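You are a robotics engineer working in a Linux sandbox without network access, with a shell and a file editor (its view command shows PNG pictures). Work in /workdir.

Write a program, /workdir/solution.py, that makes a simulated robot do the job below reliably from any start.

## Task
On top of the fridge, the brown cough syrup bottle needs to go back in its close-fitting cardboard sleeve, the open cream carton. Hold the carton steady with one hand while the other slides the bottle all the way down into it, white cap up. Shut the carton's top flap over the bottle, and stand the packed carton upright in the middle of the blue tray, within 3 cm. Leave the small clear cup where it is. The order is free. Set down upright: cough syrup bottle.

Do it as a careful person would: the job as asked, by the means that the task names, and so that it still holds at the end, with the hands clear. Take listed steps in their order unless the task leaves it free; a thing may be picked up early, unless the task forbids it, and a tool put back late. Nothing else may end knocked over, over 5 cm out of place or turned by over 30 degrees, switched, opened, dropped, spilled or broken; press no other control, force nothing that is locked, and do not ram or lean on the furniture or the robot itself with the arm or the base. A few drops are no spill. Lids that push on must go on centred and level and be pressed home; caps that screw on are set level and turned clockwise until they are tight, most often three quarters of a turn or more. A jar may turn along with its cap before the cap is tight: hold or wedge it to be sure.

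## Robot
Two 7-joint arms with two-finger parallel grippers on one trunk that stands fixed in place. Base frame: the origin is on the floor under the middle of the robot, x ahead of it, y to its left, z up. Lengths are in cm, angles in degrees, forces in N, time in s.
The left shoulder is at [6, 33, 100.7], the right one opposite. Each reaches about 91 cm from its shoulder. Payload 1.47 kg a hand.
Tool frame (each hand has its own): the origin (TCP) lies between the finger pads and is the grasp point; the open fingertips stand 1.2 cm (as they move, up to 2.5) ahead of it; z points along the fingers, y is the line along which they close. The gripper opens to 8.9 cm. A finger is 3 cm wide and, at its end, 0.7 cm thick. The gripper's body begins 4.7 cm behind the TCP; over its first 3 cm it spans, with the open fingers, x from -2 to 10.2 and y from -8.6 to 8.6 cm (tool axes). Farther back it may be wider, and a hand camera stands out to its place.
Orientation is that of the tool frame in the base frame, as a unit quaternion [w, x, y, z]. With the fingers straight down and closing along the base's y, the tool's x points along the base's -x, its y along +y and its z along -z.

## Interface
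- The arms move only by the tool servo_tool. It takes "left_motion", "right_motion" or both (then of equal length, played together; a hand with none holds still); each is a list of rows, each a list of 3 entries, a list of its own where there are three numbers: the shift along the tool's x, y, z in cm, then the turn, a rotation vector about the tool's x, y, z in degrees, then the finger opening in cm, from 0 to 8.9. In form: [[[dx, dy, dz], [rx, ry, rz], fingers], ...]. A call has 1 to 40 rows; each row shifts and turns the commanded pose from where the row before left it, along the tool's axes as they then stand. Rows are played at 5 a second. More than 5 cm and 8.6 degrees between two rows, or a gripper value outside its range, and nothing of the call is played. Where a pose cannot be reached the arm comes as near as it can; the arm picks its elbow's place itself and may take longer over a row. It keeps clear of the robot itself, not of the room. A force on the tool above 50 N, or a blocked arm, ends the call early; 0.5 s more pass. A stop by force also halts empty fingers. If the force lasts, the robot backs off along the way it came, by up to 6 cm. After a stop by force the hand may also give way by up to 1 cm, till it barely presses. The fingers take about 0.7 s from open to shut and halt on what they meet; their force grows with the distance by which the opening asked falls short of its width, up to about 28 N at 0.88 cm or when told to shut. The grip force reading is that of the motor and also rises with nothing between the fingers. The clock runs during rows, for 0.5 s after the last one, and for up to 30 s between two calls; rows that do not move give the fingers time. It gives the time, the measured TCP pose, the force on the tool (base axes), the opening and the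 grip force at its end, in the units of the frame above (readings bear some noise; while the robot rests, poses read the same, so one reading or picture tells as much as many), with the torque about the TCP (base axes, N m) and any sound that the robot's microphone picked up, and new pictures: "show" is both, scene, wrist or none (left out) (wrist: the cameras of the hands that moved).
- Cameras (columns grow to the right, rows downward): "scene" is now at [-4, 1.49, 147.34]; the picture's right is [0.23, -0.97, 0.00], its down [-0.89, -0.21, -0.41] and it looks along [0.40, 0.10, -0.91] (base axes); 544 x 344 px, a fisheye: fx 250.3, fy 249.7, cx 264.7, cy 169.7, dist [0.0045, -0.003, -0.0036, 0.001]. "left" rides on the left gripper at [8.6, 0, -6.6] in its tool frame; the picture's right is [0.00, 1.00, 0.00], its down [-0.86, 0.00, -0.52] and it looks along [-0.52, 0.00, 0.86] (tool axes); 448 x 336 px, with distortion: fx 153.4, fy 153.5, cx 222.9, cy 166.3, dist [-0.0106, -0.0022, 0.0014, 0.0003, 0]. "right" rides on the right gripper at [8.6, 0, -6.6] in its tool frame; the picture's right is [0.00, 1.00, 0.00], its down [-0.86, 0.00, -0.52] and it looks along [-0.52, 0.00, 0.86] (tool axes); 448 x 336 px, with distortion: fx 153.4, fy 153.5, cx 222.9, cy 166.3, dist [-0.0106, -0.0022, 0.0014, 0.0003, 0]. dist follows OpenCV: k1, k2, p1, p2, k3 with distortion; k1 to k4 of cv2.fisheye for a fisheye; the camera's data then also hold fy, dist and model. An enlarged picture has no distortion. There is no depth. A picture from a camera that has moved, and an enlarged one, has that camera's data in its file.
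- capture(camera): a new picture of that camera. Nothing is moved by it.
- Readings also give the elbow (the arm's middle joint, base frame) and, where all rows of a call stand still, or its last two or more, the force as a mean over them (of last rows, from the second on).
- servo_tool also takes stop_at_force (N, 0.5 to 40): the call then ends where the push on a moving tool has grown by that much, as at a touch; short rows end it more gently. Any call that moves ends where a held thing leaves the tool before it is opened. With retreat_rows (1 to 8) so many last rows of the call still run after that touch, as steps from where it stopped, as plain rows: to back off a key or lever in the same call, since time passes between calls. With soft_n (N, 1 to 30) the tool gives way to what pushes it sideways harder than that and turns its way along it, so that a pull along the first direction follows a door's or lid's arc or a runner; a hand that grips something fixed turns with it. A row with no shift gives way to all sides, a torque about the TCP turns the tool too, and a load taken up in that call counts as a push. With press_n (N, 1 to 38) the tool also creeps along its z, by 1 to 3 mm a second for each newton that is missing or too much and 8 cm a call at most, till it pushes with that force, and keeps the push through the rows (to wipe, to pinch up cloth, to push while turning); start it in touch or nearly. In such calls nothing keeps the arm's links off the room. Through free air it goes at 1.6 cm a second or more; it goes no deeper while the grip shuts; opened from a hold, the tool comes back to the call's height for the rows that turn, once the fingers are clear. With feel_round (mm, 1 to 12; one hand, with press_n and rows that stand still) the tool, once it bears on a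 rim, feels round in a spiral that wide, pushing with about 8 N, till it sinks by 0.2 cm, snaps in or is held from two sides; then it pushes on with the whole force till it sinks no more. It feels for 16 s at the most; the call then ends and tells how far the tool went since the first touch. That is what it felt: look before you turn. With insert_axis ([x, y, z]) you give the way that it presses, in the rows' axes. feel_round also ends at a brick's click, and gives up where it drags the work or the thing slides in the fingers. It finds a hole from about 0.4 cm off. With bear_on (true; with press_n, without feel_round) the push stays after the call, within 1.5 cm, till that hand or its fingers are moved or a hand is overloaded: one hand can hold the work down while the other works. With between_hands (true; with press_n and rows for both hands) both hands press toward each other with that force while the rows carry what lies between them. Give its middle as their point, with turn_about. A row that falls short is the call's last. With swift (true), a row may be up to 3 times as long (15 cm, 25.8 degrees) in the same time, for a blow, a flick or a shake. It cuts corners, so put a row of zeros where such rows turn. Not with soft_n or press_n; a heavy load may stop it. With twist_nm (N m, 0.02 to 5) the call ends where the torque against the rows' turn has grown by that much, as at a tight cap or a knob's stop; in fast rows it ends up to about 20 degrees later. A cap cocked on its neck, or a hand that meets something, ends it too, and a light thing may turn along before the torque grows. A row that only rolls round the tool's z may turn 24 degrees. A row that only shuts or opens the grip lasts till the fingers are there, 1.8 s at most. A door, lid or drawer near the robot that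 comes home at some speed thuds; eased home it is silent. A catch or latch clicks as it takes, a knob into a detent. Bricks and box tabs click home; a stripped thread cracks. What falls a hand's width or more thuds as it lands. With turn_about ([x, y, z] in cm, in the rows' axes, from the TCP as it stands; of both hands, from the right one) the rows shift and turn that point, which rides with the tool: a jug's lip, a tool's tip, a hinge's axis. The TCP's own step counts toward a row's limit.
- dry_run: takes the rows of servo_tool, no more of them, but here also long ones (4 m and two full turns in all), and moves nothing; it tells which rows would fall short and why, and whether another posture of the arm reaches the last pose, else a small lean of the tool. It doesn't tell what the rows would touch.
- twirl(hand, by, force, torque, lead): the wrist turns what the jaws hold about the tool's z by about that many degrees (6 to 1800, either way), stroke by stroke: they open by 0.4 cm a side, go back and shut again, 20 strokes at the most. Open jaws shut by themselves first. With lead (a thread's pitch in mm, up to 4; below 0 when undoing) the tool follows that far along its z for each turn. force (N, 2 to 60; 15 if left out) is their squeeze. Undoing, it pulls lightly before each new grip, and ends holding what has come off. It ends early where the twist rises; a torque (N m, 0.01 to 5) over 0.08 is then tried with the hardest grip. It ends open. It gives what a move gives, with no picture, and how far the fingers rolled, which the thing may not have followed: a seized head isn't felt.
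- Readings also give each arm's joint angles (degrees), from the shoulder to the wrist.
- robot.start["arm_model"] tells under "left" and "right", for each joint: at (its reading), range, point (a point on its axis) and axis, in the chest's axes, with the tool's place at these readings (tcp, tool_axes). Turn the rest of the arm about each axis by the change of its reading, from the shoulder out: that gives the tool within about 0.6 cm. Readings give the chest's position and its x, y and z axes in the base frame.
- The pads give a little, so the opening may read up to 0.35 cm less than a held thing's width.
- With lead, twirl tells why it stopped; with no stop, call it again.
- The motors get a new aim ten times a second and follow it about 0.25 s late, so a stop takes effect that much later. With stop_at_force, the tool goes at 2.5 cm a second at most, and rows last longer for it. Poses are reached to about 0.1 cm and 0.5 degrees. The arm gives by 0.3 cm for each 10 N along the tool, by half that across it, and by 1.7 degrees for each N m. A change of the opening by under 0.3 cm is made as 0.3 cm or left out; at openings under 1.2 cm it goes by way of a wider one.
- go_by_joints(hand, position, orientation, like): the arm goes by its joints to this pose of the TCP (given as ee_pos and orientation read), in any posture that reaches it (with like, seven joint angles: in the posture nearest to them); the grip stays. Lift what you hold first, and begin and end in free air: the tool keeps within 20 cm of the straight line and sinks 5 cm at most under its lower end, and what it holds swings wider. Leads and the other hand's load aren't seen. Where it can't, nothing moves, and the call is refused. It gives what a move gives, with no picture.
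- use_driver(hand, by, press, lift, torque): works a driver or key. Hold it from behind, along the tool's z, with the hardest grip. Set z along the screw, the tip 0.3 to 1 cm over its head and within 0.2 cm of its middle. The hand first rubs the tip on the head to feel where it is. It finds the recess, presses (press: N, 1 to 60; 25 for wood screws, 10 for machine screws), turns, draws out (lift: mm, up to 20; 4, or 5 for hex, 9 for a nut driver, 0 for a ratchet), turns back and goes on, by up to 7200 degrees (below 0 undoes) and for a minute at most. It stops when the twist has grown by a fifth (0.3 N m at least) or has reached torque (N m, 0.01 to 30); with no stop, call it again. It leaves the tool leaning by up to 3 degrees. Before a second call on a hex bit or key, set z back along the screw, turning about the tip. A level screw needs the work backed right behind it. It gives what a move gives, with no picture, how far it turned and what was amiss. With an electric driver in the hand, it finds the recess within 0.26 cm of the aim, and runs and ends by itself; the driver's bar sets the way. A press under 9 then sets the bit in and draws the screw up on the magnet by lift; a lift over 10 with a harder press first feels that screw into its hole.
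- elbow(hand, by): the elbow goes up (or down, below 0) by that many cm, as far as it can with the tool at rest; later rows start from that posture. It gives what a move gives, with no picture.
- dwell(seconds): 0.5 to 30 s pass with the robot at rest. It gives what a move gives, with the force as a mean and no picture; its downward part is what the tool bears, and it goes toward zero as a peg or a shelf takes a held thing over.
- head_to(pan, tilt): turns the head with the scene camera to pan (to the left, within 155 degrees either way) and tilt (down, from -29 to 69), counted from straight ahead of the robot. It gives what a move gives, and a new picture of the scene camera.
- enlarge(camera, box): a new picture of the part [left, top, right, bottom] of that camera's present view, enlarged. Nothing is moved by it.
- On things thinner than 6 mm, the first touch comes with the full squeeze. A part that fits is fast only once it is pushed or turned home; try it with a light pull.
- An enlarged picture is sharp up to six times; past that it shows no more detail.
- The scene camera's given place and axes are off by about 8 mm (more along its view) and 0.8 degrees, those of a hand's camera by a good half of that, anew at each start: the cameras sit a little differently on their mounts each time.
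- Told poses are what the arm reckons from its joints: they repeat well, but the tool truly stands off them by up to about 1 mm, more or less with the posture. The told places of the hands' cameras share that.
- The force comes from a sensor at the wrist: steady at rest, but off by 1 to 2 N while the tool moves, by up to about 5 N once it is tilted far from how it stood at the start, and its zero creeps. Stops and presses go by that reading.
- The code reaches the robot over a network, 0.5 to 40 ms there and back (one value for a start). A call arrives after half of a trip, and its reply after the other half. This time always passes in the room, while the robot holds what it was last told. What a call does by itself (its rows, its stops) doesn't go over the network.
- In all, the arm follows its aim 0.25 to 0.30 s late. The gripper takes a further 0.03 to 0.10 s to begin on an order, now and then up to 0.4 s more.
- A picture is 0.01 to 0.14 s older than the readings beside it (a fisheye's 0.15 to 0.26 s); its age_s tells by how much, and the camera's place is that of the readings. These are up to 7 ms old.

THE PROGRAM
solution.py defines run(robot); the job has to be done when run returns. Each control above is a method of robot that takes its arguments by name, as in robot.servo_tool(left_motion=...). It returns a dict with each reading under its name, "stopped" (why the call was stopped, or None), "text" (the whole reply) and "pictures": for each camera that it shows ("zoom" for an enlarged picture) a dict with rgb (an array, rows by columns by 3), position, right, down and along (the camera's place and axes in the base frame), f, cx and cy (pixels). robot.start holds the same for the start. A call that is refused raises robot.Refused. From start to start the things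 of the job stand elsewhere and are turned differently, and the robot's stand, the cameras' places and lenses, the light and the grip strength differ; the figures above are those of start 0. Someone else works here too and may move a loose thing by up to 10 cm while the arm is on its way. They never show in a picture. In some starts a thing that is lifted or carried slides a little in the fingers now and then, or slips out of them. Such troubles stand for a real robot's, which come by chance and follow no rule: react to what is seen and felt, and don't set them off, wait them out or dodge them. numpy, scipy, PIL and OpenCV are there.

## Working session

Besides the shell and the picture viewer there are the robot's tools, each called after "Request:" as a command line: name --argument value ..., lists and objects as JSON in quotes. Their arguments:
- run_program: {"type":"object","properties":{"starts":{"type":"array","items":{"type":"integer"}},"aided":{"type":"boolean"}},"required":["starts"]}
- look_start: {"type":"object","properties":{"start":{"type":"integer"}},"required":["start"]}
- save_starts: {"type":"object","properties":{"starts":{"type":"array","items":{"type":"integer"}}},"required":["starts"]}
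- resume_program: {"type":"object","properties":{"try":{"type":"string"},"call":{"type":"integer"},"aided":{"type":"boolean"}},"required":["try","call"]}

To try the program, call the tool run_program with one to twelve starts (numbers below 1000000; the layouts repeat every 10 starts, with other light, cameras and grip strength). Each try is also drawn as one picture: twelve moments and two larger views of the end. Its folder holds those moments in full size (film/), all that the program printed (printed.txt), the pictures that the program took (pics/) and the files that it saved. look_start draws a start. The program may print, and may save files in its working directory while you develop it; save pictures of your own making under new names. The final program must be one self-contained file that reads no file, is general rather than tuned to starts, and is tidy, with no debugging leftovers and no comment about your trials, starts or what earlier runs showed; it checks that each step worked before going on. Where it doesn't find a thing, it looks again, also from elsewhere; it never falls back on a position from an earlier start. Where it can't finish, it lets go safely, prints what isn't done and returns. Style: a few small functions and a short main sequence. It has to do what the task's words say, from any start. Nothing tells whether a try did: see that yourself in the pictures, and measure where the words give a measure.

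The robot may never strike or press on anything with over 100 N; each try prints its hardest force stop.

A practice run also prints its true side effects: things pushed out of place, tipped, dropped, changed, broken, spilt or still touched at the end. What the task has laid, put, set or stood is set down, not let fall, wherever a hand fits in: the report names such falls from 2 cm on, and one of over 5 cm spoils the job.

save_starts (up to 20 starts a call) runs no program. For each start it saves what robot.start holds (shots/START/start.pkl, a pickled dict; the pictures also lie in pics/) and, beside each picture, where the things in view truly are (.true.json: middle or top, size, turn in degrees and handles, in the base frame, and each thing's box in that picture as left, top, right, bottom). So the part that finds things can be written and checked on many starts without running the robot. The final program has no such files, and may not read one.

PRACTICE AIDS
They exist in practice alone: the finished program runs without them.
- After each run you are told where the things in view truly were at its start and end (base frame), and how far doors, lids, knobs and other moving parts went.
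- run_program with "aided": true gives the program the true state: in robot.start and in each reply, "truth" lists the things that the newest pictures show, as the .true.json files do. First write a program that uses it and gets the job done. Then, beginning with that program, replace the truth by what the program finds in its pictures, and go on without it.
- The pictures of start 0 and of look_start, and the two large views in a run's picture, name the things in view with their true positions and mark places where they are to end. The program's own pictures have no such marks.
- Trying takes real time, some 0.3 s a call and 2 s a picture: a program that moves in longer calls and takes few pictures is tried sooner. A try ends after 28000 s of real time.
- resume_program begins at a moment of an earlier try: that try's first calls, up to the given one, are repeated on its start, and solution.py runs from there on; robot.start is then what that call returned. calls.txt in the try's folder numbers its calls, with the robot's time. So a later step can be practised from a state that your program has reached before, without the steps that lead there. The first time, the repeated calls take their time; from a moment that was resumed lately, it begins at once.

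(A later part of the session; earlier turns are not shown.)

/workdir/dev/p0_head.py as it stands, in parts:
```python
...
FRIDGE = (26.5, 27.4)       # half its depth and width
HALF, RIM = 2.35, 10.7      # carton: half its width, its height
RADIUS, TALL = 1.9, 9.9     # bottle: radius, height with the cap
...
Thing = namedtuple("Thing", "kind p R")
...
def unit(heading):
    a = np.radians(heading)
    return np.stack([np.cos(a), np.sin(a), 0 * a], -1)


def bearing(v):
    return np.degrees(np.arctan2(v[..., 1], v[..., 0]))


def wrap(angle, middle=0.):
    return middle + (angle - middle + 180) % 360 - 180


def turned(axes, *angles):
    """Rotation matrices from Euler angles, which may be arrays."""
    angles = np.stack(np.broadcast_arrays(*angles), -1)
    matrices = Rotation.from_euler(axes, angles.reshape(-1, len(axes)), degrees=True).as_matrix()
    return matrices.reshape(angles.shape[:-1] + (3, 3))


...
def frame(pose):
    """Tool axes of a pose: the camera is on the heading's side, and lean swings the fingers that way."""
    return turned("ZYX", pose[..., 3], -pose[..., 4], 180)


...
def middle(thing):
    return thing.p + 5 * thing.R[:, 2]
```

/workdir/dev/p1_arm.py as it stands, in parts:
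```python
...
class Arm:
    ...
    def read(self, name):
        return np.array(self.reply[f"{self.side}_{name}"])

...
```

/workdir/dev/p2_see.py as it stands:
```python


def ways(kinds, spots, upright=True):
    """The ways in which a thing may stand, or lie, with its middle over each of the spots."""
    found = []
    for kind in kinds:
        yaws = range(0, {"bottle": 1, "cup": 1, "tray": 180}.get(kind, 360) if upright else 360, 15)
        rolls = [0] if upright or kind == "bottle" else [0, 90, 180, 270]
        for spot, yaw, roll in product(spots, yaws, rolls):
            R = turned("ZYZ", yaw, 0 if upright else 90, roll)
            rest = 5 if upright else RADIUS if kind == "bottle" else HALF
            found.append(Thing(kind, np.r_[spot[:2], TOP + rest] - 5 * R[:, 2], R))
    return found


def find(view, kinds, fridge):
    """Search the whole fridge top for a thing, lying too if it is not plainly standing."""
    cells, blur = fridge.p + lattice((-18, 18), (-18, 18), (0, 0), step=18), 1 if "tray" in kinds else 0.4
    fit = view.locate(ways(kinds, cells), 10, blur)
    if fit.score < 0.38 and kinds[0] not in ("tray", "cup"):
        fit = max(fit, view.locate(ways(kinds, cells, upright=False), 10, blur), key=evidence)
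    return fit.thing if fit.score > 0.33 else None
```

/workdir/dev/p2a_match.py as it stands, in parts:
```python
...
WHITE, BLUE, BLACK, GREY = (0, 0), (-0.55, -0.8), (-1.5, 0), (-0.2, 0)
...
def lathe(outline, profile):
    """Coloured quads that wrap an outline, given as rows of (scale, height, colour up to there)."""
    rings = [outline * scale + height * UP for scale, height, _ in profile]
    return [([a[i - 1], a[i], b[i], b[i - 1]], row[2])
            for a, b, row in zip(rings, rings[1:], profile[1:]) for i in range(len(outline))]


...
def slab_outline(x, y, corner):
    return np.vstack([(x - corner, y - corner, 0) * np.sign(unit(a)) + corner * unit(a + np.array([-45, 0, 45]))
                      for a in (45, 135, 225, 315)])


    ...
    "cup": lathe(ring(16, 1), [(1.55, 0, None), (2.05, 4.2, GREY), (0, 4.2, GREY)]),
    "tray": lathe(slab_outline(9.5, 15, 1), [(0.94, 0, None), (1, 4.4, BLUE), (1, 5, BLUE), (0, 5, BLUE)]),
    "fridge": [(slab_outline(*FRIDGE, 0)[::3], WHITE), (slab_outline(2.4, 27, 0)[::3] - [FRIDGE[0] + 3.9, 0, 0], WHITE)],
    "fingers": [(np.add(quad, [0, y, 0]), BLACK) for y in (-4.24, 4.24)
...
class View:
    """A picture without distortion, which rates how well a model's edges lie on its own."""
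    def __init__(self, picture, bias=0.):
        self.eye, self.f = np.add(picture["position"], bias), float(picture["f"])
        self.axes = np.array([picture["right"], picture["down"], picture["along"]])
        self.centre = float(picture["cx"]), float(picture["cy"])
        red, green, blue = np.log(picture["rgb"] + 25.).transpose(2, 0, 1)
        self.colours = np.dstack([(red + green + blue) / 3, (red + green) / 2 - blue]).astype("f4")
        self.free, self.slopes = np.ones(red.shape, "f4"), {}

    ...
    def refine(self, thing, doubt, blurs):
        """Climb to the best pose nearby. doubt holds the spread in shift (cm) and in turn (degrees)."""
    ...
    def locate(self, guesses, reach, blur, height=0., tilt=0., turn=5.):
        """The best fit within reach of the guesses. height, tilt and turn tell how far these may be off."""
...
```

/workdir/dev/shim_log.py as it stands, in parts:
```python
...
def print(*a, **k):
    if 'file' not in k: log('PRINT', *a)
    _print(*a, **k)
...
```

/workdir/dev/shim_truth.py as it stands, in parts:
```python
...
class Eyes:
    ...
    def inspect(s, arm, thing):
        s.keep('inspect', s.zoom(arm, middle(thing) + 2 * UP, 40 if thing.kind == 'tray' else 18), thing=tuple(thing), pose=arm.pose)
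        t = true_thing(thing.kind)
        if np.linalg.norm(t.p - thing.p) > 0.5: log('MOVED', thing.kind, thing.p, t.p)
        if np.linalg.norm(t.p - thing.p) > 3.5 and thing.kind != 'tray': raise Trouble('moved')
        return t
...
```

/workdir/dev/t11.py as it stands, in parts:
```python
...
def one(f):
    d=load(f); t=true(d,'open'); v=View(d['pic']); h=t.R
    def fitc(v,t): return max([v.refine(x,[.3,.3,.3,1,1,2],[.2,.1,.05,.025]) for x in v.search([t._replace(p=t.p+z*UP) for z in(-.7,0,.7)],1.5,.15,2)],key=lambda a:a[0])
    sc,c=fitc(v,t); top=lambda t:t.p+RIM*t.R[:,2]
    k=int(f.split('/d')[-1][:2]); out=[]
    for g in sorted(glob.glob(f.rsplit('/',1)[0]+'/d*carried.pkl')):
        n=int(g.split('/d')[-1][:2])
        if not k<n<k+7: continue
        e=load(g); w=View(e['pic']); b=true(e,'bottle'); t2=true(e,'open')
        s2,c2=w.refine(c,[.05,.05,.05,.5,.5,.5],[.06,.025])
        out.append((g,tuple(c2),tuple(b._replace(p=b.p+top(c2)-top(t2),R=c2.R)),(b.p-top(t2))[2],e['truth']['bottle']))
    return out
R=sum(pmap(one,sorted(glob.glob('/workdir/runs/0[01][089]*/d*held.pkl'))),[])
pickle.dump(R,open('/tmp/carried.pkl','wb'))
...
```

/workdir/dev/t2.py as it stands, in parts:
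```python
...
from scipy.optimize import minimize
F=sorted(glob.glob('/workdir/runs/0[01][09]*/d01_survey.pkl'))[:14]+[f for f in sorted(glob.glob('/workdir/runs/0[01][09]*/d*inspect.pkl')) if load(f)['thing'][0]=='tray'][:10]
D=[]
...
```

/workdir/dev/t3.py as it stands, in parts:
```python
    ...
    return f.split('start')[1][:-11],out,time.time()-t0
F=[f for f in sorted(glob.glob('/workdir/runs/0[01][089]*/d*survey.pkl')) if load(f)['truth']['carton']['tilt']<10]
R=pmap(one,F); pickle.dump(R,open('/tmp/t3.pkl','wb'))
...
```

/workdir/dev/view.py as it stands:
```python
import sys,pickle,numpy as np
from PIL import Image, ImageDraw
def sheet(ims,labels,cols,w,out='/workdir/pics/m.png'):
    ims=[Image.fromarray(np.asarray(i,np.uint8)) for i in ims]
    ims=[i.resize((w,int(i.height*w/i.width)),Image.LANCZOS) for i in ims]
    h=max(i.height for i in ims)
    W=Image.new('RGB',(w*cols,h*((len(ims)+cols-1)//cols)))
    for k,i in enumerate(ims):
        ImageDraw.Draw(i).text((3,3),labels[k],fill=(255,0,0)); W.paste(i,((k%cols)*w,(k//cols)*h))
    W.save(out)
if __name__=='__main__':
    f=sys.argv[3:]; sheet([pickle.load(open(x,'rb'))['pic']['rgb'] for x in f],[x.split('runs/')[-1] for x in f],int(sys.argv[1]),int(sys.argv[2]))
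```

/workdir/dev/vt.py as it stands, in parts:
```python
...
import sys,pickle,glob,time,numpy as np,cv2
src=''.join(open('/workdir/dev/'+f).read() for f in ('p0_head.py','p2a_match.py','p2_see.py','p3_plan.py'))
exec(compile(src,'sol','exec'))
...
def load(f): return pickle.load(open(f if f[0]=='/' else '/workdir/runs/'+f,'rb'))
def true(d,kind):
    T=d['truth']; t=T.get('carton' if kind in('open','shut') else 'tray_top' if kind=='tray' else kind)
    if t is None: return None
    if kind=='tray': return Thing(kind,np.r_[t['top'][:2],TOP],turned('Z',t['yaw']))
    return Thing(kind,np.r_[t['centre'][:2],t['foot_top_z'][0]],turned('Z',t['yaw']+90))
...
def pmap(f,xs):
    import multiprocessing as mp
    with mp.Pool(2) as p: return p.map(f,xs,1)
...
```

View /workdir/pics/m.png

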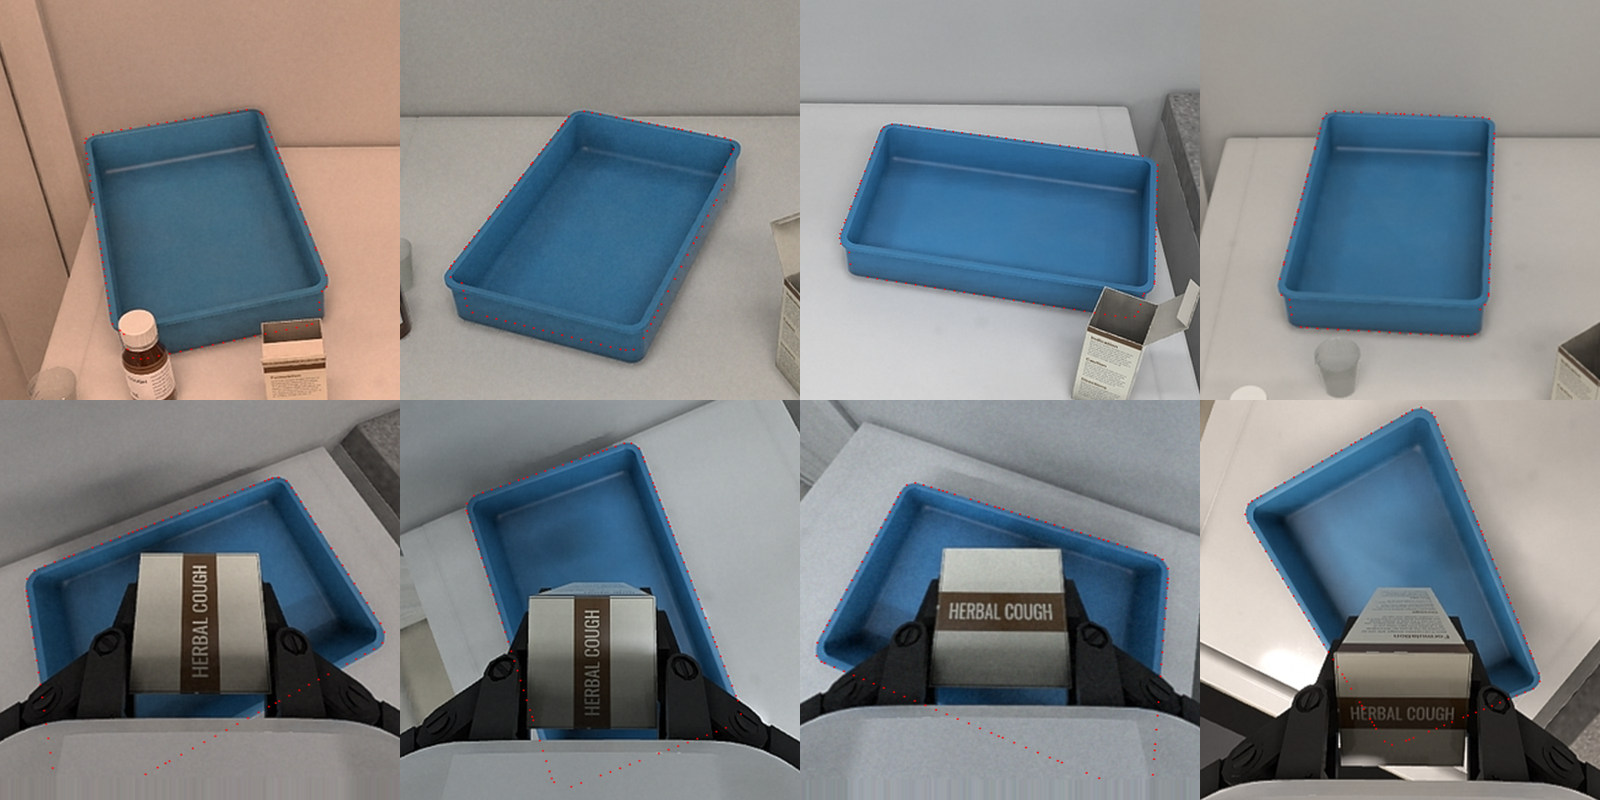

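```bash
cd /workdir/dev; python3 - <<'E'
s=open('p2a_match.py').read()
old=s[s.index('    "tray": lathe'):s.index('    "fridge": [')]
s=s.replace(old,'''    "tray": lathe(slab_outline(*TRAY, 1.2), [(0.945, 0, None), (0.945, 4.5, BLUE), (1, 4.5, BLUE), (1, 5, BLUE), (0, 5, BLUE)]),
''')
open('p2a_match.py','w').write(s)
s=open('p0_head.py').read().replace("HALF, RIM = 2.35","TRAY = (9.8, 15.3)          # half the tray's width and length\nHALF, RIM = 2.35"); open('p0_head.py','w').write(s)
E
time timeout 570 python3 t3.py
```

```text
97 4.6721331384993094
fridge 97 scores [80.  80.3 80.5 80.7] 124.4 [156.7 156.9 157. ]
   residual [0.28 1.14 1.29 1.75] []
open 53 scores [12.8 14.5 14.8 15.5] 22.1 [28.5 28.5 28.9]
   residual [0.22 0.72 0.81 1.08] []
nomarginopen 53 scores [0.4 3.3 3.6 4. ] 11.9 [17.  17.7 18. ]
shut 44 scores [16.4 16.8 17.2 17.4] 25.4 [30.7 30.9 31.4]
   residual [0.21 0.54 0.57 0.85] []
nomarginshut 44 scores [4.1 4.8 5.1 5.4] 7.3 [ 9.2 11.1 11.2]
bottle 53 scores [7.3 7.4 7.5 8.8] 10.6 [12.4 12.5 12.9]
   residual [0.27 0.54 0.6  0.8 ] []
nobottle 44 scores [-2.1 -1.9 -1.9 -1.8] -0.5 [3.3 3.4 3.9]
nobottle_lying 44 scores [0.3 0.6 0.8 0.9] 1.75 [2.5 2.7 3. ]
tray 97 scores [23.1 24.9 30.3 30.6] 47.7 [55.3 55.7 56.4]
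   residual [0.23 0.85 1.04 1.11] []
no2tray 97 scores [-1.3 -1.2 -1.1 -1. ] 0.8 [ 9.6 11.1 11.3]
cup 94 scores [1.  1.1 1.3 1.6 1.6 1.7 2.1 2.3 2.4 2.7 4.1 4.6] 6.6 [8.9 8.9 9.3]
   residual [ 0.3   1.28 50.32 57.64] [('3/d05', 1.6, [24.8, -42.9], 0), ('20/d01', 1.0, [32.9, -46.3], 0)]
nocup 3 scores [1.6 2.5 6. ] 2.5 [1.6 2.5 6. ]
no2cup 94 scores [0.4 0.4 0.5 0.5] 1.1 [1.8 1.9 2. ]
real	3m49.269s
user	7m29.325s
sys	0m0.951s
```

```bash
cd /workdir/dev
cat > t6.py <<'E'
from vt import *
def tool(d):
    p=d['pic']; return Thing('fingers',d['pose'][:3],frame(d['pose']))
def run1(folder):
    off={}; out=[]
    for f in sorted(glob.glob(folder+'/d*inspect.pkl')+glob.glob(folder+'/d*held.pkl')+glob.glob(folder+'/d*carried.pkl')):
        d=load(f); tag=d['tag']; fg=tool(d); rng=np.random.default_rng(d['n'])
        if tag=='inspect':
            k=d['thing'][0]; t=true(d,k); side=(np.subtract(d['pic']['position'],0)[1]>0,); 
            side=tuple(np.round(d['pic']['rgb'].shape[:1]))
            v=View(d['pic']); fs=0
            if k!='tray':
                fit=v.refine(fg,[.45]*3+[0]*3,[.4,.25,.12,.06]); o=(fg.p-fit.thing.p)@fg.R; fs=fit.score
            v=View(d['pic'],fg.R@o)
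            g=t._replace(p=t.p+np.r_[rng.uniform(-2,2,2),0]*(4 if k=='tray' else 1),R=turned('Z',rng.uniform(-5,5))@t.R)
            if k=='tray': fit=v.locate([g._replace(R=turned('Z',a)@g.R) for a in range(0,180,15)],11,1); far=0
            else:
                fit=v.locate([g._replace(R=turned('Z',a)@g.R) for a in (-10,0,10)],3.5,.3)
                far=max(v.locate([g._replace(p=t.p+8*unit(a),R=turned('Z',r)@g.R) for r in (-10,0,10)],3.5,.3).score for a in (0,120,240))
            e=fit.thing; yaw=wrap(2*(bearing(e.R[:,0])-bearing(t.R[:,0])))/2*(k!='bottle')
            out.append((f.split('start')[1][:-12],k,round(d['pose'][4]),fit.score,far,((middle(e)-middle(t))@turned('Z',d['pose'][3]))[:2],yaw,fs,o))
            if k=='open' and d['pose'][4]>68: hold=(e,fg.R@o)
        elif tag=='held':
            v=View(d['pic'],hold[1]); t=true(d,'open')
            fits=[v.locate([hold[0]._replace(R=turned('Z',a)@hold[0].R)],.8,.12,.15,1,2) for a in (0,90,180,270)]; c=fits[0].thing
            top=lambda t:t.p+RIM*t.R[:,2]
            out.append((f.split('start')[1][:-9],'held',70,fits[0].score,max(x.score for x in fits[1:]),((top(c)-top(t))@t.R)[:2],(top(c)-top(t))[2],0,o))
        else:
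            v=View(d['pic'],hold[1]); b=true(d,'bottle'); t=true(d,'open')
            if b.p[2]-top(t)[2]>1.3: continue
            g=b._replace(p=b.p+top(c)-top(t)+rng.uniform(-1,1,3)*[.4,.4,.2])
            fit=v.locate([g],.7,.1,.15,0,0)
            out.append((f.split('start')[1][:-12],'carried',70,fit.score,v.locate([g._replace(p=g.p+2*t.R[:,1])],.7,.1,.15,0,0).score,((fit.thing.p-top(c)-b.p+top(t))@t.R)[:2],(fit.thing.p-top(c)-b.p+top(t))[2],0,o))
    return out
R=sum(pmap(run1,sorted(glob.glob('/workdir/runs/0[01][089]*'))),[]); pickle.dump(R,open('/tmp/t6.pkl','wb'))
for k in ('open','shut','bottle','tray','held','carried'):
  for lean in sorted({r[2] for r in R if r[1]==k}):
    r=[x for x in R if x[1]==k and x[2]==lean]; E=np.array([x[5] for x in r]); sc=np.array([x[3] for x in r])
    print(k,lean,len(r),f"score {np.sort(sc)[:2].round(1)} med {np.median(sc):.1f} false {max(x[4] for x in r):.1f} fingers {min(x[7] for x in r):.1f}",'mean',E.mean(0),'max',np.abs(E).max(0),'yaw/z',round(max(abs(x[6]) for x in r),1))
for x in R:
    if np.abs(x[5]).max()>.7 or abs(x[6])>4: print(x[:3],np.round(x[3:5],1),x[5],round(x[6]),round(x[7],1),x[8])
E
time timeout 570 python3 t6.py
```

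```text
open 0 36 score [ 9.8 11.2] med 14.9 false 4.5 fingers 2.5 mean [-0.02  0.  ] max [0.28 0.15] yaw/z 1.7
open 20 4 score [11.5 15.9] med 15.9 false 2.1 fingers 3.4 mean [-0.05 -0.02] max [0.09 0.07] yaw/z 0.9
open 65 4 score [18.4 18.9] med 19.1 false 6.2 fingers 6.3 mean [-0.09  0.03] max [0.14 0.1 ] yaw/z 0.6
open 70 46 score [17.5 20.8] med 27.1 false 2.9 fingers 3.4 mean [-0.04 -0.02] max [0.45 0.19] yaw/z 1.2
shut 20 18 score [11.6 11.6] med 15.3 false 1.8 fingers 4.0 mean [-0.03 -0.01] max [0.25 0.24] yaw/z 0.8
shut 35 14 score [11.3 12.7] med 13.9 false 1.9 fingers 4.6 mean [-0.01 -0.02] max [0.07 0.11] yaw/z 1.0
shut 50 18 score [10.7 12. ] med 17.8 false 3.9 fingers 3.5 mean [-0.04 -0.03] max [0.17 0.15] yaw/z 1.0
bottle 0 58 score [4.9 5.1] med 8.5 false 2.4 fingers 0.7 mean [-0.05  0.03] max [0.38 0.31] yaw/z 0.0
bottle 50 4 score [7.6 7.8] med 7.8 false -0.5 fingers 4.9 mean [-0.14  0.13] max [0.24 0.19] yaw/z 0.0
tray 20 8 score [32.6 33.1] med 39.0 false 0.0 fingers 0.0 mean [ 0.15 -0.03] max [0.26 0.15] yaw/z 1.1
tray 35 6 score [30.5 32.7] med 33.4 false 0.0 fingers 0.0 mean [ 0.05 -0.1 ] max [0.33 0.19] yaw/z 0.9
tray 50 8 score [36.8 37.4] med 38.1 false 0.0 fingers 0.0 mean [-0.08  0.11] max [0.3  0.29] yaw/z 0.8
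held 70 23 score [16.6 17.9] med 21.1 false 16.0 fingers 0.0 mean [-0.05 -0.03] max [0.26 0.16] yaw/z 0.3
carried 70 19 score [-0.1  4.5] med 5.5 false 5.9 fingers 0.0 mean [0.01 0.03] max [1.01 0.59] yaw/z 0.3
('12/d17', 'carried', 70) [-0.1  3.7] [-1.01 -0.59] 0 0 [ 0.47  0.09 -0.84]
real	1m35.156s
user	3m3.057s
sys	0m0.560s
```

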